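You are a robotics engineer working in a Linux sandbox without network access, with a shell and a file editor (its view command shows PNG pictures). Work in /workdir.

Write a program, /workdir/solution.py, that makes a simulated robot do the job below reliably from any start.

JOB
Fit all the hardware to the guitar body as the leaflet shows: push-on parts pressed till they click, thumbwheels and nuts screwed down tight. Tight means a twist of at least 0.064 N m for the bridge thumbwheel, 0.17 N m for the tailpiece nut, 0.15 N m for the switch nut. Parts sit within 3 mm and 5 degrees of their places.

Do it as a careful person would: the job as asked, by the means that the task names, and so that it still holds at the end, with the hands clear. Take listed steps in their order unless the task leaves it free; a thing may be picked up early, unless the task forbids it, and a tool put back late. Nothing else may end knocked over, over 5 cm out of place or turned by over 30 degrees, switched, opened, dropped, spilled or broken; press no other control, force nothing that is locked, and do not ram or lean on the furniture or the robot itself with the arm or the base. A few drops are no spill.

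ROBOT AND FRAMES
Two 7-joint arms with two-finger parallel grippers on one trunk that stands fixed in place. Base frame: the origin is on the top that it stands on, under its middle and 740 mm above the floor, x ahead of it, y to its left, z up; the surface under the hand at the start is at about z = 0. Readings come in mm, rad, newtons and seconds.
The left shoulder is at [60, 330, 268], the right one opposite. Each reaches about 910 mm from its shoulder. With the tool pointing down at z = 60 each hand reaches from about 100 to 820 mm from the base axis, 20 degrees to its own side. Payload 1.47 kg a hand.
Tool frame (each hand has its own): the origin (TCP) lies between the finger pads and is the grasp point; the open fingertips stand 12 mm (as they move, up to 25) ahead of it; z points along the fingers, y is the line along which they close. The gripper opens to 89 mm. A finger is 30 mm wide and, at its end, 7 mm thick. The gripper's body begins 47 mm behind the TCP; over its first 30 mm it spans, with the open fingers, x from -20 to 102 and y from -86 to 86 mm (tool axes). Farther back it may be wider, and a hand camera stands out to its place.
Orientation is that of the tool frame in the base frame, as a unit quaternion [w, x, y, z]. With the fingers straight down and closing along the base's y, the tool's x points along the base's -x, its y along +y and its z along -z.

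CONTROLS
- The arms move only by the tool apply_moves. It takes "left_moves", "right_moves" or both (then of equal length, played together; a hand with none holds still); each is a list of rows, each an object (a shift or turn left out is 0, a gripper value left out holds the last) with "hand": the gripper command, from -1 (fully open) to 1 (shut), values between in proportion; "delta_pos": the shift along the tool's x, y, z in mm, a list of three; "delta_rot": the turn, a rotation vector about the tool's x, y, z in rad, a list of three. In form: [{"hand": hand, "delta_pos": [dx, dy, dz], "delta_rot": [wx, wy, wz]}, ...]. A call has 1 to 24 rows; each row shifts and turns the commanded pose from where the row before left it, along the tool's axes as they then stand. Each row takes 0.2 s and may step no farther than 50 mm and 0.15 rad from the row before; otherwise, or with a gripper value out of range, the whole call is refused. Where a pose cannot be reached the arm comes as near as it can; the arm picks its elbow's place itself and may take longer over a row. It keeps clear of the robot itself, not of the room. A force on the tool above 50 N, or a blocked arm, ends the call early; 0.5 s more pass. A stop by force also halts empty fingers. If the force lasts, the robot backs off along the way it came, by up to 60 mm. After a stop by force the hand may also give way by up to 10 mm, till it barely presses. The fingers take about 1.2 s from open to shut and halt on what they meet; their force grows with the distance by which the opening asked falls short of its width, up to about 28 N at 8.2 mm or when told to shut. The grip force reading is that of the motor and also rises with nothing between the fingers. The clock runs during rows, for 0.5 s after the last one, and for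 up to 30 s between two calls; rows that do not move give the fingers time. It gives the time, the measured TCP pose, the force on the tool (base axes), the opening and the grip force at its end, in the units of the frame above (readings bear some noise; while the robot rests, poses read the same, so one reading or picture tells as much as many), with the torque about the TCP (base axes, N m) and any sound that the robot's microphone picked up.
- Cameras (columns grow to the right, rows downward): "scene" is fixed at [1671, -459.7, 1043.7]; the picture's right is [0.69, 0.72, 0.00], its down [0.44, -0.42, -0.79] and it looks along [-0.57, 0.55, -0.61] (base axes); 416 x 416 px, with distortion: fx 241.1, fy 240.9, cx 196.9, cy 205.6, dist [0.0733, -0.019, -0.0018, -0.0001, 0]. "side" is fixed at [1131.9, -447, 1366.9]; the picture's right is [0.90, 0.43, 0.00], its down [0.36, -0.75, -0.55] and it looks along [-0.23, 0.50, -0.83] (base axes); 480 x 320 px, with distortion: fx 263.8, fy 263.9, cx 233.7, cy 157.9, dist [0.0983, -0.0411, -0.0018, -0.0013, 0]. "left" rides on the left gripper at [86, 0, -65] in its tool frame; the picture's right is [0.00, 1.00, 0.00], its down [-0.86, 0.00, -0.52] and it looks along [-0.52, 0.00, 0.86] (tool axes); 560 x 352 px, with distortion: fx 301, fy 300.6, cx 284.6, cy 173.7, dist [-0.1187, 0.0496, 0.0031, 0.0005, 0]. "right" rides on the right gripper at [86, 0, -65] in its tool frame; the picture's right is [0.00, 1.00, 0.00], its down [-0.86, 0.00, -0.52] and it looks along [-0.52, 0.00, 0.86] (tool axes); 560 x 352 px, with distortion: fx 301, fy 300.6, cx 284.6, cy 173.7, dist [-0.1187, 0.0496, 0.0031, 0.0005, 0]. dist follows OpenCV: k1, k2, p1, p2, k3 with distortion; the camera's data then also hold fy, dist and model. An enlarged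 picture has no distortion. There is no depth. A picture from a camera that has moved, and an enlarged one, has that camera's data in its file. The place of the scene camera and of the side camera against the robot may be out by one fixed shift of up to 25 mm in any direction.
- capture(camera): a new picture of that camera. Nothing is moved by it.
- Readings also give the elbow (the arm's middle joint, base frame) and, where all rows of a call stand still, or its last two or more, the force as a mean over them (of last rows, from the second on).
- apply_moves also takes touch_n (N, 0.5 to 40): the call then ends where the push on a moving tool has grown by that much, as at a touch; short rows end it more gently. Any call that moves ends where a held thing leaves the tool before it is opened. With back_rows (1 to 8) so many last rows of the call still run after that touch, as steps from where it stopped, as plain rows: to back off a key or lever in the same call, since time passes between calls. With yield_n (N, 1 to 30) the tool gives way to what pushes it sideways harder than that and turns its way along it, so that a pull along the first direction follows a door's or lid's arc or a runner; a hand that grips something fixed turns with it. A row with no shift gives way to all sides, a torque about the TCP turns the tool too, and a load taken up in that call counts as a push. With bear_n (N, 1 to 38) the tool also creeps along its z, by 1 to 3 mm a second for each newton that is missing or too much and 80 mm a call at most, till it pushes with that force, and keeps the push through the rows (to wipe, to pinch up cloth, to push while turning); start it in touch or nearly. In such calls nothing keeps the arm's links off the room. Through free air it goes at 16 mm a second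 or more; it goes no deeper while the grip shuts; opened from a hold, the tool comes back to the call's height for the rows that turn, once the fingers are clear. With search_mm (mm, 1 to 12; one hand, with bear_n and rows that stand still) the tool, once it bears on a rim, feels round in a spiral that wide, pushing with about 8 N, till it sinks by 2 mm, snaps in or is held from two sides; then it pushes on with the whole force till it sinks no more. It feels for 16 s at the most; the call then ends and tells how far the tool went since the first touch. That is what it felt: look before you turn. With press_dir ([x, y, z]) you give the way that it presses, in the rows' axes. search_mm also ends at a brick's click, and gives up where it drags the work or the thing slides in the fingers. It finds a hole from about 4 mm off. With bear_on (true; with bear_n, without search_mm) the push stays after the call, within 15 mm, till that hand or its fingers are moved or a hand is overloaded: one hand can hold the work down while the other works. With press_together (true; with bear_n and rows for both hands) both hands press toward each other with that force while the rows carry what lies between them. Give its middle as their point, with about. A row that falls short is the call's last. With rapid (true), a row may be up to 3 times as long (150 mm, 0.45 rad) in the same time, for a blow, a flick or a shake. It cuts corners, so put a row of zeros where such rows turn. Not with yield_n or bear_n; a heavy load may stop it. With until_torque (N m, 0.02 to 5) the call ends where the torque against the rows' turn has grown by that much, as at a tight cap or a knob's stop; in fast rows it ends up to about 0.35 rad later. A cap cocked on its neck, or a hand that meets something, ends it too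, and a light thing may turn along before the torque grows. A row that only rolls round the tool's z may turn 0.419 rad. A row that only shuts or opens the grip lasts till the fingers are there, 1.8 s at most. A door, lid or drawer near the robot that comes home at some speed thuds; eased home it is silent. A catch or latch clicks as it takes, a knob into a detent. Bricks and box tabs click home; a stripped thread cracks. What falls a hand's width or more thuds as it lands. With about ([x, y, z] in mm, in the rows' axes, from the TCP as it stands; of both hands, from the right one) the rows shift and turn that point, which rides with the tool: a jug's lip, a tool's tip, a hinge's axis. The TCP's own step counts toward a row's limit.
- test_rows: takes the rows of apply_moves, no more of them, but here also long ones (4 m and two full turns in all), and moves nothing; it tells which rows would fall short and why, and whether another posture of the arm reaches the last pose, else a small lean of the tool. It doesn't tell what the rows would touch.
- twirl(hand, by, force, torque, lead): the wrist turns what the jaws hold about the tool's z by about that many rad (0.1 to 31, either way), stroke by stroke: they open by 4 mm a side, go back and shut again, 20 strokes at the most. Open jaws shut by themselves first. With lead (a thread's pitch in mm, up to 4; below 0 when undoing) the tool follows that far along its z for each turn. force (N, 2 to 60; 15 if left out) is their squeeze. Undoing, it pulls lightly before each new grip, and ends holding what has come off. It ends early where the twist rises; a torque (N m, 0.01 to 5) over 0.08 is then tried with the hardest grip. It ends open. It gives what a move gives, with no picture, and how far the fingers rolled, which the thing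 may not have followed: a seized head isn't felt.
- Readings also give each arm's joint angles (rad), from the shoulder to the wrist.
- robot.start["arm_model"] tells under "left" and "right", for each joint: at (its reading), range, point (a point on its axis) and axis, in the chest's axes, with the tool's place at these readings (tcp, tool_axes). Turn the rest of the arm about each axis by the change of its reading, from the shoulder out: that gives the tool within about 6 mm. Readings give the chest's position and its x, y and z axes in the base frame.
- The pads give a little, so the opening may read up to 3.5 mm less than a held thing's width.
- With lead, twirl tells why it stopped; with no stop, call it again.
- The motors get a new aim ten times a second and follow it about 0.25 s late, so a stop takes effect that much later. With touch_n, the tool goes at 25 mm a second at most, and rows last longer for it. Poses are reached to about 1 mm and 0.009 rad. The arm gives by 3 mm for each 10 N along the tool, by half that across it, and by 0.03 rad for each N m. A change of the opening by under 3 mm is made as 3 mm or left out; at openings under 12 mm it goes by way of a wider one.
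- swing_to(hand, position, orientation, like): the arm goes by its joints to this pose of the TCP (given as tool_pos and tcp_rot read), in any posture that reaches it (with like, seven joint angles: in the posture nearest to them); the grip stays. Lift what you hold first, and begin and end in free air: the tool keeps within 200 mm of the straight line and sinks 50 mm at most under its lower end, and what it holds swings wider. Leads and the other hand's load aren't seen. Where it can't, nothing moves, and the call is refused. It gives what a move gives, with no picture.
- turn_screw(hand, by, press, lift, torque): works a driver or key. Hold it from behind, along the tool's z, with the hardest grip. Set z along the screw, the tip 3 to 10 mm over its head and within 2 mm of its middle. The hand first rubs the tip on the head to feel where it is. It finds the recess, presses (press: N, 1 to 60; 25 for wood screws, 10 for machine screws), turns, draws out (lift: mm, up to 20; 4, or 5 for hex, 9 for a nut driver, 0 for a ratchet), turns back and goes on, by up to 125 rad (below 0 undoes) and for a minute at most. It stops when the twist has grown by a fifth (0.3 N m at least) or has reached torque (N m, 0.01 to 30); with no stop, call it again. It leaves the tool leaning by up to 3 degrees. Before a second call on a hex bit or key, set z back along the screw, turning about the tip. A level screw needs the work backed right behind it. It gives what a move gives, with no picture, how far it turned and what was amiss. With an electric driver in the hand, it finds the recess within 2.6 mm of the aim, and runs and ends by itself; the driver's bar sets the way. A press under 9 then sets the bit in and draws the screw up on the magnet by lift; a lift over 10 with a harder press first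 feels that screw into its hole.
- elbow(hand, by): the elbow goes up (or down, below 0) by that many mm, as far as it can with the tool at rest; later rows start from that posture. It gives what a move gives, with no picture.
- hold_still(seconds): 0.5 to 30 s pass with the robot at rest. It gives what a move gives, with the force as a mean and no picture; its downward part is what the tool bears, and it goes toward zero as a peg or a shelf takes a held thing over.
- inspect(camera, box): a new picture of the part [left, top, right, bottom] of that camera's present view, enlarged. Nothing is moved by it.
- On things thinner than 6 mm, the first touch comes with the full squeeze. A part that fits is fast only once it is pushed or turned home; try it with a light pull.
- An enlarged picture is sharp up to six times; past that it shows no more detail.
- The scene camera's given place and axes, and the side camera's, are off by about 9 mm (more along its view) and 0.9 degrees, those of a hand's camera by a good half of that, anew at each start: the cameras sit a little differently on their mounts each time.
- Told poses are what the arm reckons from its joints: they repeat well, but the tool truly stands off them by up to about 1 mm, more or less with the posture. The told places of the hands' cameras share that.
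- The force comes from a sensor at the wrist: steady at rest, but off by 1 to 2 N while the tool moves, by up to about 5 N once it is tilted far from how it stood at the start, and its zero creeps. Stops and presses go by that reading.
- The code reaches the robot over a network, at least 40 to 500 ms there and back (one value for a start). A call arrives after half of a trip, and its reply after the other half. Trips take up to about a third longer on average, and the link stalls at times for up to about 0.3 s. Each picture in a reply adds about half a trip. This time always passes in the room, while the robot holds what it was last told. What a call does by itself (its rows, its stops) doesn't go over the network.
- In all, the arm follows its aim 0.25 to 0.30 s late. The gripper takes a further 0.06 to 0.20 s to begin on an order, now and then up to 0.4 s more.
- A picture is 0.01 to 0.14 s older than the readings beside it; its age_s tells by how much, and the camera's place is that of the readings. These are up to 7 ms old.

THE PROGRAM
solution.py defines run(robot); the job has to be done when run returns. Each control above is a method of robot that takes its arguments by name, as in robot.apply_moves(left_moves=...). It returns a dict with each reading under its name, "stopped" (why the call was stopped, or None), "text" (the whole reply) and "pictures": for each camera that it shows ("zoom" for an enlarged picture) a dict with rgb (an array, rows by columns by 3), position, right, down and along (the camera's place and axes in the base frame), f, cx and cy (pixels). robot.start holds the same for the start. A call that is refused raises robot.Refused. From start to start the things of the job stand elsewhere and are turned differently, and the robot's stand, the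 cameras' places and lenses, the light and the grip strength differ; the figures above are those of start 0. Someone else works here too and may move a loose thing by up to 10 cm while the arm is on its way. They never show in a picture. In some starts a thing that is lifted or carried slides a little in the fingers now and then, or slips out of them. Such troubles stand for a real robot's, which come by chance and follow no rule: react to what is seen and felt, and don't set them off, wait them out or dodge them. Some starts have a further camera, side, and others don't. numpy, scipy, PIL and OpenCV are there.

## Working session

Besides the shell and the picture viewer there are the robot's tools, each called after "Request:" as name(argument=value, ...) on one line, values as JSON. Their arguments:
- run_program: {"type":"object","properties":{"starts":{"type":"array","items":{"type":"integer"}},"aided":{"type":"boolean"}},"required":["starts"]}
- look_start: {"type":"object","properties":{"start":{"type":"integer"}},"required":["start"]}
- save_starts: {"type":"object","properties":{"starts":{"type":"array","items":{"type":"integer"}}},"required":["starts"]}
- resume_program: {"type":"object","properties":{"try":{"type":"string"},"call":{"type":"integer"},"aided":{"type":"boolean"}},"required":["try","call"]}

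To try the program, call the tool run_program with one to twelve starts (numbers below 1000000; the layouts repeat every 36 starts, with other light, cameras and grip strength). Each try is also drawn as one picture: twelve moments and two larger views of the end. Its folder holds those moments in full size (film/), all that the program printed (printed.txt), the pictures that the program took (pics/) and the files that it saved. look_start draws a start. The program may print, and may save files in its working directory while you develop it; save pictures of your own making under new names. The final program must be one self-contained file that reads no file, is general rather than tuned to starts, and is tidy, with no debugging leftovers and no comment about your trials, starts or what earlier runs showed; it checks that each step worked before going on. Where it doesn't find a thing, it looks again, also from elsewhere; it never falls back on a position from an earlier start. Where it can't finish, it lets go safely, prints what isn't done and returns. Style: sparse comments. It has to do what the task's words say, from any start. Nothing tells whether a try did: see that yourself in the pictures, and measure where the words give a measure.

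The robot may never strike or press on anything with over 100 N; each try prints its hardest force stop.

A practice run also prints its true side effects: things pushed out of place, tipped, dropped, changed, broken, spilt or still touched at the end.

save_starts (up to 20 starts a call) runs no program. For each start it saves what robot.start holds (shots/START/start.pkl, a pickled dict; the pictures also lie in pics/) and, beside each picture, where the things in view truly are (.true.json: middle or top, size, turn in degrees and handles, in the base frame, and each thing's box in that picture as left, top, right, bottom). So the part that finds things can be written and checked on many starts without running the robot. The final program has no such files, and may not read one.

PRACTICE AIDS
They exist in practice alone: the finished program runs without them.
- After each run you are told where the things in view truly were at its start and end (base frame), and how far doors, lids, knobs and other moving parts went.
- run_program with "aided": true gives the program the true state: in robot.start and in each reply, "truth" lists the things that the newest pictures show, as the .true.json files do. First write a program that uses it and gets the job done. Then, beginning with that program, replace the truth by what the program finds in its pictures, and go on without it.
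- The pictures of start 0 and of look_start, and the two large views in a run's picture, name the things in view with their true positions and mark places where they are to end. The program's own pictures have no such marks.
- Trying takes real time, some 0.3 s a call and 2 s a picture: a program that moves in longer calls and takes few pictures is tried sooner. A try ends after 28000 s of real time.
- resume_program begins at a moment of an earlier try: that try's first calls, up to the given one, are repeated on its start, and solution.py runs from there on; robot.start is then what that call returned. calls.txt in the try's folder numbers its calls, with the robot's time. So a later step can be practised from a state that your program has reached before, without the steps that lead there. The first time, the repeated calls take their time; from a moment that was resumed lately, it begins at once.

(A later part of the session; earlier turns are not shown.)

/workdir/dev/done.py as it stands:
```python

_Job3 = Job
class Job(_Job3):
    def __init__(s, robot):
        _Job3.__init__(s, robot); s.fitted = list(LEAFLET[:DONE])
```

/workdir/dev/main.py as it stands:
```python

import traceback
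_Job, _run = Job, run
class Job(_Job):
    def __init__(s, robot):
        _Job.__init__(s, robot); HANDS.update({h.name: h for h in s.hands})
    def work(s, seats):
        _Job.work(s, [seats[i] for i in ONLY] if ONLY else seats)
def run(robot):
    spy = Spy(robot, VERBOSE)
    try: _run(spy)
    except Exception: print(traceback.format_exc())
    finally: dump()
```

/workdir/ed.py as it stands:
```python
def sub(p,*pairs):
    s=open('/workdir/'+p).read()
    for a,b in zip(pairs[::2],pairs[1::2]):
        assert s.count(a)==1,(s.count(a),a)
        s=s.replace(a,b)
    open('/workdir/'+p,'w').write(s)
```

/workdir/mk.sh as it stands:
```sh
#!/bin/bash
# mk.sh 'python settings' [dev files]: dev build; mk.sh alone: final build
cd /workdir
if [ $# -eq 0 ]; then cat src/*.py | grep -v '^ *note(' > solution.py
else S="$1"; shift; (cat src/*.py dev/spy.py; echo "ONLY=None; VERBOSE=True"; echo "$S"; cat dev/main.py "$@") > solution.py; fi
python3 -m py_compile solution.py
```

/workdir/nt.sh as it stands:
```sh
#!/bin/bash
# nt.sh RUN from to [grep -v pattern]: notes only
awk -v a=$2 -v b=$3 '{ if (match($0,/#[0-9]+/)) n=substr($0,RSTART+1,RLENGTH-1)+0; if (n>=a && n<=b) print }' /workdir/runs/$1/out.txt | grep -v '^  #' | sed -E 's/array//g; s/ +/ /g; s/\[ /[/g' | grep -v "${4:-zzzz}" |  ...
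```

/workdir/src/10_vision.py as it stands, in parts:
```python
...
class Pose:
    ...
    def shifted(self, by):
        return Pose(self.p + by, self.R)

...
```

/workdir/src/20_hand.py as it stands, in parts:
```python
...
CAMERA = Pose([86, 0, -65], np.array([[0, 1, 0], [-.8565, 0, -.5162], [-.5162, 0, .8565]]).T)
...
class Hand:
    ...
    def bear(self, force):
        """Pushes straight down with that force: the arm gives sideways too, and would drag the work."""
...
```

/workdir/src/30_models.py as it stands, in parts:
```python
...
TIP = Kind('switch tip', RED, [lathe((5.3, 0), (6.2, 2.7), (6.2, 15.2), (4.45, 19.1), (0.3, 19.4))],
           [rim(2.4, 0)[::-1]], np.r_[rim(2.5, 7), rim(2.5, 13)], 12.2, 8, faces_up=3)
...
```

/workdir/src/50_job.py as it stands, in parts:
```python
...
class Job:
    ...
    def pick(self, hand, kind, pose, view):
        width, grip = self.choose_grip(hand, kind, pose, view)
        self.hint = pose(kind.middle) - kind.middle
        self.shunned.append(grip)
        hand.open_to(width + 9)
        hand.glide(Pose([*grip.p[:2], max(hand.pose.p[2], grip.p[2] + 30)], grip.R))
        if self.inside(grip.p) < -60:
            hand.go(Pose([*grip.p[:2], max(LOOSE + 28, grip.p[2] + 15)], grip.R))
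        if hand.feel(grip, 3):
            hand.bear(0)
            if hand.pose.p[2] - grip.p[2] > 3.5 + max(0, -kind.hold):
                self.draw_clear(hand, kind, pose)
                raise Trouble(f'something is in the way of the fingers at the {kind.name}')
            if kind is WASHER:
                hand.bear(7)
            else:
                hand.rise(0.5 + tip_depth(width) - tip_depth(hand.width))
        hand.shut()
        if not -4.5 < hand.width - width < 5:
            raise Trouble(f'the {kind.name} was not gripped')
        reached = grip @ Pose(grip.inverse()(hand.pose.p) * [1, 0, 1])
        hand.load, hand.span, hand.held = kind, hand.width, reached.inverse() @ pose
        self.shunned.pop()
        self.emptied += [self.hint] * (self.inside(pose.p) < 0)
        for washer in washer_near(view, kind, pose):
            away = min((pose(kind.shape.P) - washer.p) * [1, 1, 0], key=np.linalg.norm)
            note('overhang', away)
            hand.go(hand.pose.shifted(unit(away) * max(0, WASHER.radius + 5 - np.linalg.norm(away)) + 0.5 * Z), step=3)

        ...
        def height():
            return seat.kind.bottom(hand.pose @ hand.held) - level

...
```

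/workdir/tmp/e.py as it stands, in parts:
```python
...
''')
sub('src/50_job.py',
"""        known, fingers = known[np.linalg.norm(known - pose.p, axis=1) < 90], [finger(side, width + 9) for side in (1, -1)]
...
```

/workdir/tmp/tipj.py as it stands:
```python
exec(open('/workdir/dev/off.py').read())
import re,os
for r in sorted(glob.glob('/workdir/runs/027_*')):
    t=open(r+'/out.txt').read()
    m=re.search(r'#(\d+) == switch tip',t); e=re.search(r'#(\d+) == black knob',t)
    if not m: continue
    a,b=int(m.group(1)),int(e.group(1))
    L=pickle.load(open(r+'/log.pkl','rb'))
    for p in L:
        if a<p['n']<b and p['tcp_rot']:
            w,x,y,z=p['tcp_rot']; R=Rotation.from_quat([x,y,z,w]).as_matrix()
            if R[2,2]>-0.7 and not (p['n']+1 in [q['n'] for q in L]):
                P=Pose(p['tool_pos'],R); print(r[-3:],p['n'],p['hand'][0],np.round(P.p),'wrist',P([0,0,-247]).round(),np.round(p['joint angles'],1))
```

Request:
run_program(starts=[123,133,127,125,142,128,114,138,139,140])

```text
start 123: the program ran to its end; ended at 286 s after 169 calls; force stops 0; side effects: none; picture: runs/029_start123/film.png
truly, at the start (base frame, mm): guitar body middle [508.0, -72.0, 35.0], turned 85.0 degrees; saddle bridge middle [382.0, 255.0, 16.0], turned -158.0 degrees; tailpiece middle [424.0, 324.0, 15.0], turned -86.0 degrees; switch washer middle [520.0, 205.0, 19.0], turned 90.0 degrees; black pickup middle [655.0, -361.0, 22.0], turned -126.0 degrees; pickup ring middle [523.0, -366.0, 12.0], turned 87.0 degrees; cream pickup middle [624.0, -458.0, 22.0], turned 82.0 degrees; pickup ring middle [499.0, -466.0, 12.0], turned -130.0 degrees; bridge thumbwheel middle [529.0, 245.0, 12.0], turned 102.0 degrees; tailpiece nut middle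 [464.0, 205.0, 16.0], turned 90.0 degrees; bridge thumbwheel middle [519.0, 312.0, 12.0], turned -88.0 degrees; tailpiece nut middle [464.0, 261.0, 16.0], turned 90.0 degrees; volume knob middle [595.0, 358.0, 17.0], turned 16.0 degrees; volume knob middle [602.0, 305.0, 17.0], turned 113.0 degrees; tone knob middle [467.0, 419.0, 9.0], turned 121.0 degrees; tone knob middle [392.0, 414.0, 9.0], turned 99.0 degrees
truly, at the end (base frame, mm): guitar body middle [508.0, -72.0, 35.0], turned 85.0 degrees; saddle bridge middle [382.0, 255.0, 16.0], turned -158.0 degrees; tailpiece middle [424.0, 324.0, 15.0], turned -86.0 degrees; switch washer middle [520.0, 205.0, 19.0], turned 90.0 degrees; black pickup middle [655.0, -361.0, 22.0], turned -126.0 degrees; pickup ring middle [523.0, -366.0, 12.0], turned 87.0 degrees; cream pickup middle [624.0, -458.0, 22.0], turned 82.0 degrees; pickup ring middle [499.0, -466.0, 12.0], turned -130.0 degrees; bridge thumbwheel middle [529.0, 245.0, 12.0], turned 102.0 degrees; tailpiece nut middle [464.0, 205.0, 16.0], turned 90.0 degrees; bridge thumbwheel middle [519.0, 312.0, 12.0], turned -88.0 degrees; tailpiece nut middle [464.0, 261.0, 16.0], turned 90.0 degrees; volume knob middle [622.0, -154.0, 55.0], turned -54.0 degrees; volume knob middle [602.0, 305.0, 17.0], turned 113.0 degrees; tone knob middle [467.0, 419.0, 9.0], turned 121.0 degrees; switch tip middle [427.0, 63.0, 70.0], turned 54.0 degrees
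Not done: thumbwheel not fitted; thumbwheel not fitted; tailpiece not fitted; tailpiece nut not fitted; tailpiece nut not fitted; bridge not fitted; cream pickup not fitted; black pickup not fitted; pickup ring not fitted; pickup ring not fitted; pickguard not fitted; switch washer not fitted; switch nut not fitted; black knob not fitted; black knob not fitted; orange knob not fitted.

start 133: the program ran to its end; ended at 297 s after 189 calls; force stops 0; side effects: none; picture: runs/029_start133/film.png
truly, at the start (base frame, mm): guitar body middle [523.0, 40.0, 35.0], turned 90.0 degrees; saddle bridge middle [391.0, 325.0, 16.0], turned 16.0 degrees; tailpiece middle [438.0, 427.0, 15.0], turned 90.0 degrees; switch washer middle [520.0, 305.0, 19.0], turned 90.0 degrees; black pickup middle [613.0, -269.0, 22.0], turned 96.0 degrees; pickup ring middle [512.0, -269.0, 12.0], turned 87.0 degrees; cream pickup middle [613.0, -361.0, 22.0], turned 82.0 degrees; pickup ring middle [512.0, -361.0, 12.0], turned 92.0 degrees; bridge thumbwheel middle [503.0, 386.0, 12.0], turned 96.0 degrees; tailpiece nut middle [464.0, 305.0, 16.0], turned 90.0 degrees; bridge thumbwheel middle [520.0, 423.0, 12.0], turned 90.0 degrees; tailpiece nut middle [460.0, 389.0, 16.0], turned -65.0 degrees; volume knob middle [630.0, 305.0, 17.0], turned 90.0 degrees; tone knob middle [448.0, 479.0, 9.0], turned -105.0 degrees; tone knob middle [575.0, 305.0, 17.0], turned 90.0 degrees; switch nut middle [476.0, 527.0, 5.0], turned -95.0 degrees
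truly, at the end (base frame, mm): guitar body middle [523.0, 40.0, 35.0], turned 90.0 degrees; saddle bridge middle [391.0, 325.0, 16.0], turned 16.0 degrees; tailpiece middle [438.0, 427.0, 15.0], turned 90.0 degrees; switch washer middle [520.0, 305.0, 19.0], turned 90.0 degrees; black pickup middle [613.0, -269.0, 22.0], turned 96.0 degrees; pickup ring middle [512.0, -269.0, 12.0], turned 87.0 degrees; cream pickup middle [613.0, -361.0, 22.0], turned 82.0 degrees; pickup ring middle [512.0, -361.0, 12.0], turned 92.0 degrees; bridge thumbwheel middle [503.0, 386.0, 12.0], turned 96.0 degrees; tailpiece nut middle [464.0, 305.0, 16.0], turned 90.0 degrees; tailpiece nut middle [460.0, 389.0, 16.0], turned -65.0 degrees; volume knob middle [643.0, -32.0, 55.0], turned 135.0 degrees; switch tip middle [433.0, 169.0, 70.0], turned 76.0 degrees; pickguard middle [417.0, -309.0, 20.0], turned 90.0 degrees; fittings board middle [520.0, 365.0, 12.0], turned 90.0 degrees; pickup board middle [520.0, -315.0, 9.0], turned 90.0 degrees
Not done: thumbwheel not fitted; thumbwheel not fitted; tailpiece not fitted; tailpiece nut not fitted; tailpiece nut not fitted; bridge not fitted; cream pickup not fitted; black pickup not fitted; pickup ring not fitted; pickup ring not fitted; pickguard not fitted; switch washer not fitted; switch nut not fitted; black knob not fitted; black knob not fitted; orange knob not fitted.

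start 127: the program ran to its end; ended at 260 s after 173 calls; force stops 0; side effects: none; picture: runs/029_start127/film.png
truly, at the start (base frame, mm): guitar body middle [544.0, 44.0, 35.0], turned 90.0 degrees; saddle bridge middle [358.0, 381.0, 13.0], turned 105.0 degrees; tailpiece middle [438.0, 427.0, 15.0], turned 90.0 degrees; switch washer middle [520.0, 305.0, 19.0], turned 90.0 degrees; black pickup middle [628.0, -245.0, 22.0], turned 134.0 degrees; pickup ring middle [528.0, -242.0, 12.0], turned -82.0 degrees; cream pickup middle [621.0, -366.0, 22.0], turned 84.0 degrees; pickup ring middle [496.0, -370.0, 12.0], turned 165.0 degrees; bridge thumbwheel middle [520.0, 365.0, 12.0], turned 90.0 degrees; tailpiece nut middle [430.0, 316.0, 16.0], turned 141.0 degrees; bridge thumbwheel middle [520.0, 423.0, 12.0], turned 90.0 degrees; tailpiece nut middle [464.0, 361.0, 16.0], turned 90.0 degrees; volume knob middle [630.0, 305.0, 17.0], turned 90.0 degrees; volume knob middle [458.0, 522.0, 9.0], turned -64.0 degrees; tone knob middle [630.0, 365.0, 17.0], turned 90.0 degrees; tone knob middle [582.0, 491.0, 9.0], turned 125.0 degrees
truly, at the end (base frame, mm): guitar body middle [544.0, 44.0, 35.0], turned 90.0 degrees; saddle bridge middle [358.0, 381.0, 13.0], turned 105.0 degrees; tailpiece middle [438.0, 427.0, 15.0], turned 90.0 degrees; black pickup middle [628.0, -245.0, 22.0], turned 134.0 degrees; pickup ring middle [528.0, -242.0, 12.0], turned -82.0 degrees; cream pickup middle [621.0, -366.0, 22.0], turned 84.0 degrees; pickup ring middle [496.0, -370.0, 12.0], turned 165.0 degrees; tailpiece nut middle [430.0, 316.0, 16.0], turned 141.0 degrees; tailpiece nut middle [464.0, 361.0, 16.0], turned 90.0 degrees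; volume knob middle [665.0, -29.0, 55.0], turned -49.0 degrees; switch tip middle [454.0, 172.0, 70.0], turned 60.0 degrees; pickguard middle [422.0, -322.0, 20.0], turned 92.0 degrees; fittings board middle [520.0, 365.0, 12.0], turned 90.0 degrees; pickup board middle [526.0, -324.0, 9.0], turned 92.0 degrees
Not done: thumbwheel not fitted; thumbwheel not fitted; tailpiece not fitted; tailpiece nut not fitted; tailpiece nut not fitted; bridge not fitted; cream pickup not fitted; black pickup not fitted; pickup ring not fitted; pickup ring not fitted; pickguard not fitted; switch washer not fitted; switch nut not fitted; black knob not fitted; black knob not fitted; orange knob not fitted.

start 125: the program ran to its end; ended at 292 s after 202 calls; force stops 0; side effects: none; picture: runs/029_start125/film.png
truly, at the start (base frame, mm): guitar body middle [525.0, -71.0, 35.0], turned 95.0 degrees; saddle bridge middle [384.0, 242.0, 16.0], turned 152.0 degrees; tailpiece middle [438.0, 327.0, 15.0], turned 90.0 degrees; switch washer middle [520.0, 205.0, 19.0], turned 90.0 degrees; black pickup middle [631.0, -354.0, 22.0], turned 62.0 degrees; pickup ring middle [516.0, -371.0, 12.0], turned 87.0 degrees; cream pickup middle [617.0, -464.0, 22.0], turned 82.0 degrees; pickup ring middle [498.0, -466.0, 12.0], turned -157.0 degrees; bridge thumbwheel middle [520.0, 265.0, 12.0], turned 90.0 degrees; tailpiece nut middle [464.0, 205.0, 16.0], turned 90.0 degrees; bridge thumbwheel middle [520.0, 323.0, 12.0], turned 90.0 degrees; tailpiece nut middle [475.0, 290.0, 16.0], turned 10.0 degrees; volume knob middle [518.0, 417.0, 9.0], turned 157.0 degrees; volume knob middle [407.0, 410.0, 9.0], turned -132.0 degrees; tone knob middle [630.0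, 265.0, 17.0], turned 90.0 degrees; tone knob middle [575.0, 205.0, 17.0], turned 90.0 degrees
truly, at the end (base frame, mm): guitar body middle [525.0, -71.0, 35.0], turned 95.0 degrees; saddle bridge middle [384.0, 242.0, 16.0], turned 152.0 degrees; tailpiece middle [438.0, 327.0, 15.0], turned 90.0 degrees; switch washer middle [520.0, 205.0, 19.0], turned 90.0 degrees; black pickup middle [631.0, -354.0, 22.0], turned 62.0 degrees; pickup ring middle [516.0, -371.0, 12.0], turned 87.0 degrees; cream pickup middle [617.0, -464.0, 22.0], turned 82.0 degrees; pickup ring middle [498.0, -466.0, 12.0], turned -157.0 degrees; bridge thumbwheel middle [520.0, 265.0, 12.0], turned 90.0 degrees; tailpiece nut middle [464.0, 205.0, 16.0], turned 90.0 degrees; volume knob middle [653.0, -131.0, 55.0], turned -167.0 degrees; tone knob middle [575.0, 205.0, 17.0], turned 90.0 degrees; pickguard middle [421.0, -411.0, 20.0], turned 90.0 degrees; pickup board middle [524.0, -417.0, 9.0], turned 90.0 degrees; fittings board middle [520.0, 265.0, 12.0], turned 90.0 degrees
Not done: thumbwheel not fitted; thumbwheel not fitted; tailpiece not fitted; tailpiece nut not fitted; tailpiece nut not fitted; bridge not fitted; cream pickup not fitted; black pickup not fitted; pickup ring not fitted; pickup ring not fitted; pickguard not fitted; switch washer not fitted; switch nut not fitted; black knob not fitted; black knob not fitted; orange knob not fitted.

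start 142: the program ran to its end; ended at 313 s after 197 calls; force stops 0; side effects: none; picture: runs/029_start142/film.png
truly, at the start (base frame, mm): guitar body middle [529.0, 44.0, 35.0], turned 90.0 degrees; saddle bridge middle [392.0, 327.0, 16.0], turned -71.0 degrees; tailpiece middle [438.0, 427.0, 15.0], turned 90.0 degrees; switch washer middle [520.0, 305.0, 19.0], turned 90.0 degrees; black pickup middle [618.0, -233.0, 22.0], turned -77.0 degrees; pickup ring middle [512.0, -269.0, 12.0], turned 87.0 degrees; cream pickup middle [613.0, -361.0, 22.0], turned 82.0 degrees; pickup ring middle [488.0, -387.0, 12.0], turned -136.0 degrees; bridge thumbwheel middle [518.0, 339.0, 12.0], turned 178.0 degrees; tailpiece nut middle [464.0, 305.0, 16.0], turned 90.0 degrees; bridge thumbwheel middle [520.0, 423.0, 12.0], turned 90.0 degrees; tailpiece nut middle [464.0, 361.0, 16.0], turned 90.0 degrees; volume knob middle [630.0, 305.0, 17.0], turned 90.0 degrees; volume knob middle [420.0, 483.0, 9.0], turned -14.0 degrees; tone knob middle [589.0, 507.0, 9.0], turned -117.0 degrees; tone knob middle [465.0, 523.0, 9.0], turned -20.0 degrees
truly, at the end (base frame, mm): guitar body middle [529.0, 44.0, 35.0], turned 90.0 degrees; saddle bridge middle [392.0, 327.0, 16.0], turned -71.0 degrees; tailpiece middle [438.0, 427.0, 15.0], turned 90.0 degrees; switch washer middle [520.0, 305.0, 19.0], turned 90.0 degrees; black pickup middle [618.0, -233.0, 22.0], turned -77.0 degrees; pickup ring middle [512.0, -269.0, 12.0], turned 87.0 degrees; cream pickup middle [613.0, -361.0, 22.0], turned 82.0 degrees; pickup ring middle [488.0, -387.0, 12.0], turned -136.0 degrees; tailpiece nut middle [464.0, 305.0, 16.0], turned 90.0 degrees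; volume knob middle [630.0, 305.0, 17.0], turned 90.0 degrees; volume knob middle [650.0, -28.0, 55.0], turned -151.0 degrees; tone knob middle [589.0, 507.0, 9.0], turned -117.0 degrees; switch tip middle [438.0, 173.0, 70.0], turned 43.0 degrees; pickguard middle [417.0, -309.0, 20.0], turned 90.0 degrees; fittings board middle [520.0, 365.0, 12.0], turned 90.0 degrees; pickup board middle [520.0, -315.0, 9.0], turned 90.0 degrees
Not done: thumbwheel not fitted; thumbwheel not fitted; tailpiece not fitted; tailpiece nut not fitted; tailpiece nut not fitted; bridge not fitted; cream pickup not fitted; black pickup not fitted; pickup ring not fitted; pickup ring not fitted; pickguard not fitted; switch washer not fitted; switch nut not fitted; black knob not fitted; black knob not fitted; orange knob not fitted.

start 128: the program ran to its end; ended at 370 s after 219 calls; force stops 0; side effects: none; picture: runs/029_start128/film.png
truly, at the start (base frame, mm): guitar body middle [517.0, 31.0, 35.0], turned 89.0 degrees; saddle bridge middle [363.0, 318.0, 13.0], turned 93.0 degrees; tailpiece middle [415.0, 406.0, 15.0], turned 98.0 degrees; switch washer middle [520.0, 305.0, 19.0], turned 90.0 degrees; black pickup middle [654.0, -234.0, 22.0], turned -107.0 degrees; pickup ring middle [515.0, -270.0, 12.0], turned 88.0 degrees; cream pickup middle [618.0, -361.0, 22.0], turned 83.0 degrees; pickup ring middle [499.0, -419.0, 11.0], turned 27.0 degrees; bridge thumbwheel middle [520.0, 365.0, 12.0], turned 90.0 degrees; tailpiece nut middle [464.0, 305.0, 16.0], turned 90.0 degrees; bridge thumbwheel middle [494.0, 427.0, 12.0], turned 82.0 degrees; tailpiece nut middle [464.0, 361.0, 16.0], turned 90.0 degrees; volume knob middle [608.0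, 530.0, 9.0], turned 131.0 degrees; volume knob middle [630.0, 425.0, 17.0], turned 90.0 degrees; tone knob middle [562.0, 516.0, 9.0], turned -84.0 degrees; tone knob middle [414.0, 507.0, 9.0], turned 178.0 degrees
truly, at the end (base frame, mm): guitar body middle [517.0, 31.0, 35.0], turned 89.0 degrees; saddle bridge middle [363.0, 318.0, 13.0], turned 93.0 degrees; tailpiece middle [415.0, 406.0, 15.0], turned 98.0 degrees; switch washer middle [520.0, 305.0, 19.0], turned 90.0 degrees; black pickup middle [654.0, -234.0, 22.0], turned -107.0 degrees; pickup ring middle [515.0, -270.0, 12.0], turned 88.0 degrees; cream pickup middle [618.0, -361.0, 22.0], turned 83.0 degrees; pickup ring middle [499.0, -419.0, 11.0], turned 27.0 degrees; bridge thumbwheel middle [520.0, 365.0, 12.0], turned 90.0 degrees; tailpiece nut middle [464.0, 305.0, 16.0], turned 90.0 degrees; bridge thumbwheel middle [494.0, 427.0, 12.0], turned 82.0 degrees; tailpiece nut middle [464.0, 361.0, 16.0], turned 90.0 degrees; volume knob middle [636.0, -44.0, 55.0], turned -23.0 degrees; switch tip middle [429.0, 162.0, 70.0], turned 44.0 degrees; pickguard middle [421.0, -312.0, 20.0], turned 91.0 degrees; fittings board middle [520.0, 365.0, 12.0], turned 90.0 degrees
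Not done: thumbwheel not fitted; thumbwheel not fitted; tailpiece not fitted; tailpiece nut not fitted; tailpiece nut not fitted; bridge not fitted; cream pickup not fitted; black pickup not fitted; pickup ring not fitted; pickup ring not fitted; pickguard not fitted; switch washer not fitted; switch nut not fitted; black knob not fitted; black knob not fitted; orange knob not fitted.

start 114: the program ran to its end; ended at 312 s after 175 calls; force stops 0; side effects: none; picture: runs/029_start114/film.png
truly, at the start (base frame, mm): guitar body middle [537.0, -84.0, 35.0], turned 87.0 degrees; saddle bridge middle [408.0, 229.0, 16.0], turned 180.0 degrees; tailpiece middle [438.0, 327.0, 15.0], turned 90.0 degrees; switch washer middle [520.0, 205.0, 19.0], turned 90.0 degrees; black pickup middle [613.0, -369.0, 22.0], turned 96.0 degrees; pickup ring middle [512.0, -369.0, 12.0], turned 87.0 degrees; cream pickup middle [613.0, -461.0, 22.0], turned 82.0 degrees; pickup ring middle [500.0, -500.0, 12.0], turned -64.0 degrees; bridge thumbwheel middle [520.0, 265.0, 12.0], turned 90.0 degrees; tailpiece nut middle [464.0, 205.0, 16.0], turned 90.0 degrees; bridge thumbwheel middle [520.0, 323.0, 12.0], turned 90.0 degrees; tailpiece nut middle [468.0, 281.0, 16.0], turned 92.0 degrees; volume knob middle [622.0, 204.0, 17.0], turned -141.0 degrees; volume knob middle [638.0, 416.0, 9.0], turned 24.0 degrees; tone knob middle [619.0, 278.0, 17.0], turned -81.0 degrees; tone knob middle [575.0, 205.0, 17.0], turned 90.0 degrees
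truly, at the end (base frame, mm): guitar body middle [537.0, -84.0, 35.0], turned 87.0 degrees; saddle bridge middle [408.0, 229.0, 16.0], turned 180.0 degrees; tailpiece middle [438.0, 327.0, 15.0], turned 90.0 degrees; switch washer middle [520.0, 205.0, 19.0], turned 90.0 degrees; black pickup middle [613.0, -369.0, 22.0], turned 96.0 degrees; pickup ring middle [512.0, -369.0, 12.0], turned 87.0 degrees; cream pickup middle [613.0, -461.0, 22.0], turned 82.0 degrees; pickup ring middle [500.0, -500.0, 12.0], turned -64.0 degrees; bridge thumbwheel middle [520.0, 265.0, 12.0], turned 90.0 degrees; tailpiece nut middle [464.0, 205.0, 16.0], turned 90.0 degrees; volume knob middle [622.0, 204.0, 17.0], turned -141.0 degrees; volume knob middle [654.0, -162.0, 55.0], turned -86.0 degrees; tone knob middle [575.0, 205.0, 17.0], turned 90.0 degrees; switch tip middle [453.0, 49.0, 70.0], turned 56.0 degrees; pickguard middle [416.0, -409.0, 20.0], turned 90.0 degrees; pickup board middle [520.0, -415.0, 9.0], turned 90.0 degrees
Not done: thumbwheel not fitted; thumbwheel not fitted; tailpiece not fitted; tailpiece nut not fitted; tailpiece nut not fitted; bridge not fitted; cream pickup not fitted; black pickup not fitted; pickup ring not fitted; pickup ring not fitted; pickguard not fitted; switch washer not fitted; switch nut not fitted; black knob not fitted; black knob not fitted; orange knob not fitted.

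start 138: the program ran to its end; ended at 325 s after 210 calls; force stops 0; side effects: none; picture: runs/029_start138/film.png
truly, at the start (base frame, mm): guitar body middle [523.0, -86.0, 35.0], turned 90.0 degrees; saddle bridge middle [403.0, 193.0, 16.0], turned -43.0 degrees; tailpiece middle [438.0, 327.0, 15.0], turned 90.0 degrees; switch washer middle [520.0, 205.0, 19.0], turned 90.0 degrees; black pickup middle [618.0, -350.0, 22.0], turned -12.0 degrees; pickup ring middle [523.0, -362.0, 12.0], turned 87.0 degrees; cream pickup middle [624.0, -454.0, 22.0], turned 82.0 degrees; pickup ring middle [504.0, -494.0, 12.0], turned -88.0 degrees; bridge thumbwheel middle [520.0, 265.0, 12.0], turned 90.0 degrees; tailpiece nut middle [464.0, 205.0, 16.0], turned 90.0 degrees; bridge thumbwheel middle [520.0, 323.0, 12.0], turned 90.0 degrees; tailpiece nut middle [464.0, 261.0, 16.0], turned 90.0 degrees; volume knob middle [622.0, 225.0, 17.0], turned -28.0 degrees; volume knob middle [476.0, 404.0, 9.0], turned 89.0 degrees; tone knob middle [420.0, 427.0, 9.0], turned 44.0 degrees; tone knob middle [608.0, 275.0, 17.0], turned -18.0 degrees
truly, at the end (base frame, mm): guitar body middle [523.0, -86.0, 35.0], turned 90.0 degrees; saddle bridge middle [403.0, 193.0, 16.0], turned -43.0 degrees; tailpiece middle [438.0, 327.0, 15.0], turned 90.0 degrees; switch washer middle [520.0, 205.0, 19.0], turned 90.0 degrees; black pickup middle [618.0, -350.0, 22.0], turned -12.0 degrees; pickup ring middle [523.0, -362.0, 12.0], turned 87.0 degrees; cream pickup middle [624.0, -454.0, 22.0], turned 82.0 degrees; pickup ring middle [504.0, -494.0, 12.0], turned -88.0 degrees; bridge thumbwheel middle [520.0, 265.0, 12.0], turned 90.0 degrees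; tailpiece nut middle [464.0, 205.0, 16.0], turned 90.0 degrees; bridge thumbwheel middle [520.0, 323.0, 12.0], turned 90.0 degrees; tailpiece nut middle [464.0, 261.0, 16.0], turned 90.0 degrees; volume knob middle [622.0, 225.0, 17.0], turned -28.0 degrees; volume knob middle [644.0, -157.0, 55.0], turned 88.0 degrees; tone knob middle [420.0, 427.0, 9.0], turned 44.0 degrees; tone knob middle [608.0, 275.0, 17.0], turned -18.0 degrees
Trying again: the left hand was stopped on its way (stopped in row 9 (left hand): the held thing left the tool; the commanded pose is now the measured one).
Trying again: something is in the way of the fingers at the switch tip.
Not done: thumbwheel not fitted; thumbwheel not fitted; tailpiece not fitted; tailpiece nut not fitted; tailpiece nut not fitted; bridge not fitted; cream pickup not fitted; black pickup not fitted; pickup ring not fitted; pickup ring not fitted; pickguard not fitted; switch washer not fitted; switch nut not fitted; black knob not fitted; black knob not fitted; orange knob not fitted.

start 139: the program ran to its end; ended at 284 s after 176 calls; force stops 0; side effects: none; picture: runs/029_start139/film.png
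truly, at the start (base frame, mm): guitar body middle [509.0, -22.0, 35.0], turned 89.0 degrees; saddle bridge middle [373.0, 306.0, 15.0], turned 93.0 degrees; tailpiece middle [438.0, 377.0, 15.0], turned 90.0 degrees; switch washer middle [520.0, 255.0, 19.0], turned 90.0 degrees; black pickup middle [613.0, -319.0, 22.0], turned 96.0 degrees; pickup ring middle [512.0, -319.0, 12.0], turned 87.0 degrees; cream pickup middle [613.0, -411.0, 22.0], turned 82.0 degrees; pickup ring middle [479.0, -421.0, 12.0], turned -80.0 degrees; bridge thumbwheel middle [520.0, 315.0, 12.0], turned 90.0 degrees; tailpiece nut middle [464.0, 255.0, 16.0], turned 90.0 degrees; bridge thumbwheel middle [520.0, 373.0, 12.0], turned 90.0 degrees; tailpiece nut middle [474.0, 338.0, 16.0], turned 97.0 degrees; volume knob middle [632.0, 452.0, 9.0], turned -13.0 degrees; volume knob middle [385.0, 462.0, 9.0], turned 151.0 degrees; tone knob middle [493.0, 475.0, 9.0], turned -92.0 degrees; tone knob middle [572.0, 365.0, 17.0], turned -117.0 degrees
truly, at the end (base frame, mm): guitar body middle [509.0, -22.0, 35.0], turned 89.0 degrees; saddle bridge middle [373.0, 306.0, 15.0], turned 93.0 degrees; tailpiece middle [438.0, 377.0, 15.0], turned 90.0 degrees; switch washer middle [520.0, 255.0, 19.0], turned 90.0 degrees; black pickup middle [613.0, -319.0, 22.0], turned 96.0 degrees; pickup ring middle [512.0, -319.0, 12.0], turned 87.0 degrees; cream pickup middle [613.0, -411.0, 22.0], turned 82.0 degrees; pickup ring middle [479.0, -421.0, 12.0], turned -80.0 degrees; tailpiece nut middle [464.0, 255.0, 16.0], turned 90.0 degrees; tailpiece nut middle [474.0, 338.0, 16.0], turned 97.0 degrees; volume knob middle [629.0, -95.0, 55.0], turned 89.0 degrees; switch tip middle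 [420.0, 108.0, 70.0], turned 41.0 degrees; pickguard middle [417.0, -359.0, 20.0], turned 90.0 degrees; pickup board middle [520.0, -365.0, 9.0], turned 90.0 degrees; fittings board middle [520.0, 315.0, 12.0], turned 90.0 degrees
Not done: thumbwheel not fitted; thumbwheel not fitted; tailpiece not fitted; tailpiece nut not fitted; tailpiece nut not fitted; bridge not fitted; cream pickup not fitted; black pickup not fitted; pickup ring not fitted; pickup ring not fitted; pickguard not fitted; switch washer not fitted; switch nut not fitted; black knob not fitted; black knob not fitted; orange knob not fitted.

start 140: the program ran to its end; ended at 308 s after 191 calls; force stops 0; side effects: none; picture: runs/029_start140/film.png
truly, at the start (base frame, mm): guitar body middle [525.0, 21.0, 35.0], turned 85.0 degrees; saddle bridge middle [402.0, 363.0, 16.0], turned 61.0 degrees; tailpiece middle [438.0, 427.0, 15.0], turned 90.0 degrees; switch washer middle [520.0, 305.0, 19.0], turned 90.0 degrees; black pickup middle [613.0, -269.0, 22.0], turned 96.0 degrees; pickup ring middle [512.0, -269.0, 12.0], turned 87.0 degrees; cream pickup middle [613.0, -361.0, 22.0], turned 82.0 degrees; pickup ring middle [512.0, -361.0, 12.0], turned 92.0 degrees; bridge thumbwheel middle [529.0, 357.0, 12.0], turned 148.0 degrees; tailpiece nut middle [464.0, 305.0, 16.0], turned 90.0 degrees; bridge thumbwheel middle [520.0, 423.0, 12.0], turned 90.0 degrees; tailpiece nut middle [481.0, 386.0, 16.0], turned -176.0 degrees; volume knob middle [597.0, 459.0, 17.0], turned 39.0 degrees; volume knob middle [443.0, 508.0, 9.0], turned 113.0 degrees; tone knob middle [630.0, 365.0, 17.0], turned 90.0 degrees; tone knob middle [533.0, 522.0, 9.0], turned 122.0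 degrees
truly, at the end (base frame, mm): guitar body middle [525.0, 21.0, 35.0], turned 85.0 degrees; saddle bridge middle [402.0, 363.0, 16.0], turned 61.0 degrees; tailpiece middle [438.0, 427.0, 15.0], turned 90.0 degrees; switch washer middle [520.0, 305.0, 19.0], turned 90.0 degrees; black pickup middle [613.0, -269.0, 22.0], turned 96.0 degrees; pickup ring middle [512.0, -269.0, 12.0], turned 87.0 degrees; cream pickup middle [613.0, -361.0, 22.0], turned 82.0 degrees; pickup ring middle [512.0, -361.0, 12.0], turned 92.0 degrees; tailpiece nut middle [464.0, 305.0, 16.0], turned 90.0 degrees; volume knob middle [639.0, -61.0, 55.0], turned -33.0 degrees; switch tip middle [447.0, 157.0, 70.0], turned 52.0 degrees; pickguard middle [417.0, -309.0, 20.0], turned 90.0 degrees; fittings board middle [520.0, 365.0, 12.0], turned 90.0 degrees; pickup board middle [520.0, -315.0, 9.0], turned 90.0 degrees
Not done: thumbwheel not fitted; thumbwheel not fitted; tailpiece not fitted; tailpiece nut not fitted; tailpiece nut not fitted; bridge not fitted; cream pickup not fitted; black pickup not fitted; pickup ring not fitted; pickup ring not fitted; pickguard not fitted; switch washer not fitted; switch nut not fitted; black knob not fitted; black knob not fitted; orange knob not fitted.
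```

```bash
cd /workdir; grep -c "leant" runs/029*/out.txt; sed -i 's/027_/029_/; s/== black knob/== orange knob/' tmp/tipj.py; OMP_NUM_THREADS=1 python3 tmp/tipj.py; for r in runs/029_*; do echo -n "${r##*t}: "; awk '/== /{on=($0 ~ "== switch tip")} on && /held/{gsub(/[][]/," "); printf "[h %s %s %s] ",$3,$4,$5} on && /probe/{gsub(/[][]/," "); printf "(%.1f,%.1f)%s ",$6,$7,$NF} on && /eased/{printf "e%s ",$NF} on && /pressed/{printf "P%s %s ",$3,$5} on && /check/{gsub(/[][]/," "); printf "chk %s %s",$6,$8}' $r/out.txt; echo; done
```

```text
runs/029_start114/out.txt:0
runs/029_start123/out.txt:0
runs/029_start125/out.txt:0
runs/029_start127/out.txt:0
runs/029_start128/out.txt:0
runs/029_start133/out.txt:0
runs/029_start138/out.txt:0
runs/029_start139/out.txt:0
runs/029_start140/out.txt:0
runs/029_start142/out.txt:0
114 89 l [458.  72. 103.] wrist [530. 290. 194.] [-0.1  0.5  0.3  2.1  1.1  1.3 -2.5]
123 89 l [436.  85. 102.] wrist [515. 300. 194.] [ 0.   0.4  0.1  2.2  1.1  1.3 -2.6]
125 89 l [432.  70. 103.] wrist [528. 278. 196.] [ 0.2  0.5 -0.1  2.1  1.1  1.4 -2.6]
127 89 l [460. 195. 102.] wrist [520. 416. 193.] [ 0.   0.5 -0.2  2.1  1.1  1.5 -2.7]
128 90 l [441. 182. 102.] wrist [561. 378. 193.] [ 0.1  0.6 -0.2  2.   0.9  1.7 -2.7]
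133 91 l [443. 190. 102.] wrist [560. 387. 195.] [ 0.1  0.6 -0.2  2.   0.9  1.7 -2.7]
139 90 l [433. 128. 102.] wrist [549. 326. 193.] [ 0.2  0.5 -0.2  2.   1.   1.6 -2.7]
140 90 l [452. 178. 102.] wrist [531. 393. 194.] [ 0.   0.5 -0.2  2.1  1.   1.5 -2.7]
142 89 l [448. 193. 102.] wrist [563. 392. 193.] [ 0.   0.6 -0.2  1.9  0.9  1.7 -2.7]
114: [h 1.33 2.61 -0.38] (-0.8,3.6)6.0 (0.4,-0.4)5.9 e5.9 (-0.5,-1.3)5.9 e5.9 (-0.6,0.8)5.3 e3.6 P23 True chk -1.07 0.86
123: [h 2.55 -0.38 -0.81] (-0.4,3.7)4.5 (-0.1,0.1)4.0 e0.3 P23 True chk -0.63 0.89
125: [h 1.89 0.16 -0.39] (-0.4,3.2)6.2 (0.2,0.0)6.4 e6.4 (-0.7,-1.1)6.3 e6.3 (0.4,0.8)6.4 e6.3 (-1.4,-0.9)5.9 e4.5 e4.0 P42 False chk 3.28 0.72P23 True chk -1.23 0.85
127: [h 0.3 -0.58 0.18] (-0.6,3.5)3.4 (0.2,-0.5)0.8 P23 True chk -0.38 0.84
128: [h 3.32 0.62 -0.97] (-0.2,3.0)6.2 (0.0,-0.0)4.9 e4.0 (-1.0,-1.3)6.2 e6.1 (0.3,0.8)5.2 e3.9 (-2.0,0.1)6.2 e6.2 (0.4,-0.6)6.0 e5.4 (-1.0,0.5)4.4 e3.9 (0.2,-1.2)6.0 e6.1 (-1.2,-1.6)6.2 e6.2 (-2.9,-1.2)6.1 e6.0 (-2.6,-0.1)6.2 e6.2 (-0.9,1.1)5.5 e3.8 P33 True chk -0.65 0.75
133: [h 3.03 -0.66 -0.99] (-0.0,3.2)4.9 (-0.1,0.1)3.8 e2.8 (-0.8,-1.2)4.8 e4.2 (0.1,0.5)3.4 e2.1 (-1.0,-0.6)4.3 e2.6 (1.1,-0.2)5.0 e5.0 (-0.3,0.3)2.6 P33 True chk -0.73 0.81
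138: [h apply_moves l p=] [h the left hand] [h -0.02 0.17 -0.73] (1.0,3.9)3.4 (-0.1,0.3)3.4 e2.9 (1.3,-0.5)2.4 e0.9 P23 True chk -0.87 0.81
139: [h -0.85 -1.27 0.64] (0.0,4.1)3.1 (-0.0,-0.1)1.1 e0.7 (-0.7,-1.6)3.0 e0.9 (-0.0,0.6)0.7 P33 True chk -0.85 0.86
140: [h 2.76 -0.39 -0.94] (-0.5,3.5)7.3 (-0.3,0.1)7.3 e7.3 (-0.4,-1.6)7.4 e7.3 (1.0,1.3)7.4 e7.3 (-1.9,-0.6)6.1 e5.1 P33 True chk -0.85 0.84
142: [h 4.52 0.81 -1.66] (-0.2,3.1)8.0 (-0.4,0.2)7.9 e7.9 (-1.0,-1.1)7.9 e7.9 (1.0,1.4)8.0 e8.0 (-1.5,-0.5)8.0 e6.0 P42 True chk -0.62 0.8
```

```bash
cd /workdir; python3 - <<'EOF'
from ed import sub
sub('src/50_job.py',
"""            hand.bear(0)
            top, goal = max(top, height()), height() - 1.5
""",
"""            hand.bear(0)
            if seat.kind is TIP:  # what it hangs lower than it seemed, it is farther along the line of sight
                sight = hand.pose(hand.held.p) - hand.pose(CAMERA.p)
                base = base.shifted(np.clip(height() - top, -3, 5) * (sight / sight[2] - Z))
            top, goal = max(top, height()), height() - 1.5
""")
EOF
./mk.sh 'ONLY=[10]; DONE=10' dev/done.py
```

```text
(no output)
```

Request:
resume_program(try="027_start129", call=509)

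```text
start 129: the program ran to its end; ended at 1368 s after 134 calls; force stops 0; side effects: none; picture: runs/030_start129/film.png
truly, at the start (base frame, mm): guitar body middle [538.0, -65.0, 35.0], turned 90.0 degrees; saddle bridge middle [378.0, 188.0, 15.0], turned 111.0 degrees; tailpiece middle [438.0, 327.0, 15.0], turned 90.0 degrees; switch washer middle [520.0, 205.0, 19.0], turned 90.0 degrees; black pickup middle [613.0, -369.0, 22.0], turned 96.0 degrees; pickup ring middle [511.0, -345.0, 12.0], turned 126.0 degrees; cream pickup middle [613.0, -461.0, 22.0], turned 82.0 degrees; pickup ring middle [521.0, -500.0, 12.0], turned 154.0 degrees; bridge thumbwheel middle [520.0, 265.0, 12.0], turned 90.0 degrees; tailpiece nut middle [464.0, 205.0, 16.0], turned 90.0 degrees; bridge thumbwheel middle [520.0, 323.0, 12.0], turned 90.0 degrees; tailpiece nut middle [464.0, 261.0, 16.0], turned 90.0 degrees; volume knob middle [606.0, 202.0, 17.0], turned 60.0 degrees; volume knob middle [448.0, 423.0, 9.0], turned -9.0 degrees; tone knob middle [495.0, 417.0, 9.0], turned 84.0 degrees; tone knob middle [618.0, 412.0, 9.0], turned 14.0 degrees
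truly, at the end (base frame, mm): guitar body middle [538.0, -65.0, 35.0], turned 90.0 degrees; saddle bridge middle [536.0, -141.0, 59.0], turned 90.0 degrees; tailpiece middle [536.0, -190.0, 49.0], turned -90.0 degrees; switch washer middle [520.0, 205.0, 19.0], turned 90.0 degrees; black pickup middle [537.0, 3.0, 40.0], turned 90.0 degrees; pickup ring middle [537.0, -91.0, 46.0], turned 90.0 degrees; cream pickup middle [537.0, -91.0, 40.0], turned 90.0 degrees; pickup ring middle [537.0, 3.0, 46.0], turned 90.0 degrees; bridge thumbwheel middle [574.0, -141.0, 47.0], turned 49.0 degrees; tailpiece nut middle [496.0, -189.0, 63.0], turned 105.0 degrees; bridge thumbwheel middle [500.0, -141.0, 47.0], turned 50.0 degrees; tailpiece nut middle [578.0, -189.0, 63.0], turned 84.0 degrees; volume knob middle [606.0, 202.0, 17.0], turned 60.0 degrees; pickguard middle [621.0, -3.0, 52.0], turned 90.0 degrees; pickup board middle [521.0, -415.0, 9.0], turned 90.0 degrees; fittings board middle [520.0, 265.0, 12.0], turned 90.0 degrees
Trying again: the pickguard is not on its place.
Not done: switch washer not fitted; switch nut not fitted; switch tip not fitted; black knob not fitted; black knob not fitted; orange knob not fitted; orange knob not fitted.
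```

```bash
cd /workdir && ./mk.sh '' && wc -l solution.py && ./nt.sh 030_start129 0 200 | tail -60
```

```text
1538 solution.py
#51 == pickguard [52. -78. 50.]
#51 lead pickguard [526.12 -210.4 59.54] 0.64
#54 above [(0.68, ([525., -205., 60.]))]
#54 grip own 0.8 crowd 6.16 clash 5.49 strain 0.09 roll 1.37
#58 identify pickguard 0.81 [] [525.7 -207.96 59.24] tilt 0.27
#58 grip own 1.2 crowd 6.12 clash 2.05 strain 0.09 roll 1.37
#66 held [-0.36 -1.08 0.26] 0.0 0.81 [-0.6 -1.16 -0.03] -0.02 0.82
#66 guitar [536.14 -64.85 0.08] 89.46 support 0.83
#69 probe [4. 0.04] off [-0.16 4.7 ] proud 1.1
#71 probe [0. 0.] off [0.21 -0.09] proud -2.9
#88 pressed 42 heard False proud 5.3
#94 guitar [537.13 -64.74 -0.35] 89.95 support 0.7
#94 check proud [0.06 -0.06 -0.79] support 0.3 colour 1.0
Trying again: the pickguard is not on its place.
#99 above [(0.83, ([618., -14., 50.]))]
#99 grip own 0.0 crowd 3.29 clash 3.02 strain 0.06 roll 1.11
#103 identify pickguard 0.88 [] [618.31 -13.17 54.22] tilt 0.14
#103 grip own 0.0 crowd 3.2 clash 0.0 strain 0.06 roll 1.08
#111 held [-0.06 -0.23 0.33] 0.0 0.84 [0.03 -0.21 0.45] 0.01 0.84
#111 guitar [536.77 -65.17 0.32] 89.64 support 0.84
#114 probe [4. 0.01] off [0.77 4.37] proud 2.2
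#116 probe [0. 0.] off [-0.1 -0.43] proud -1.8
#126 pressed 23 heard True proud 0.5
#132 guitar [536.84 -64.78 -0.19] 89.85 support 0.8
#132 check proud [-0.12 0.16 -0.19] support 0.84 colour 1.0
Not done: switch washer not fitted; switch nut not fitted; switch tip not fitted; black knob not fitted; black knob not fitted; orange knob 
```

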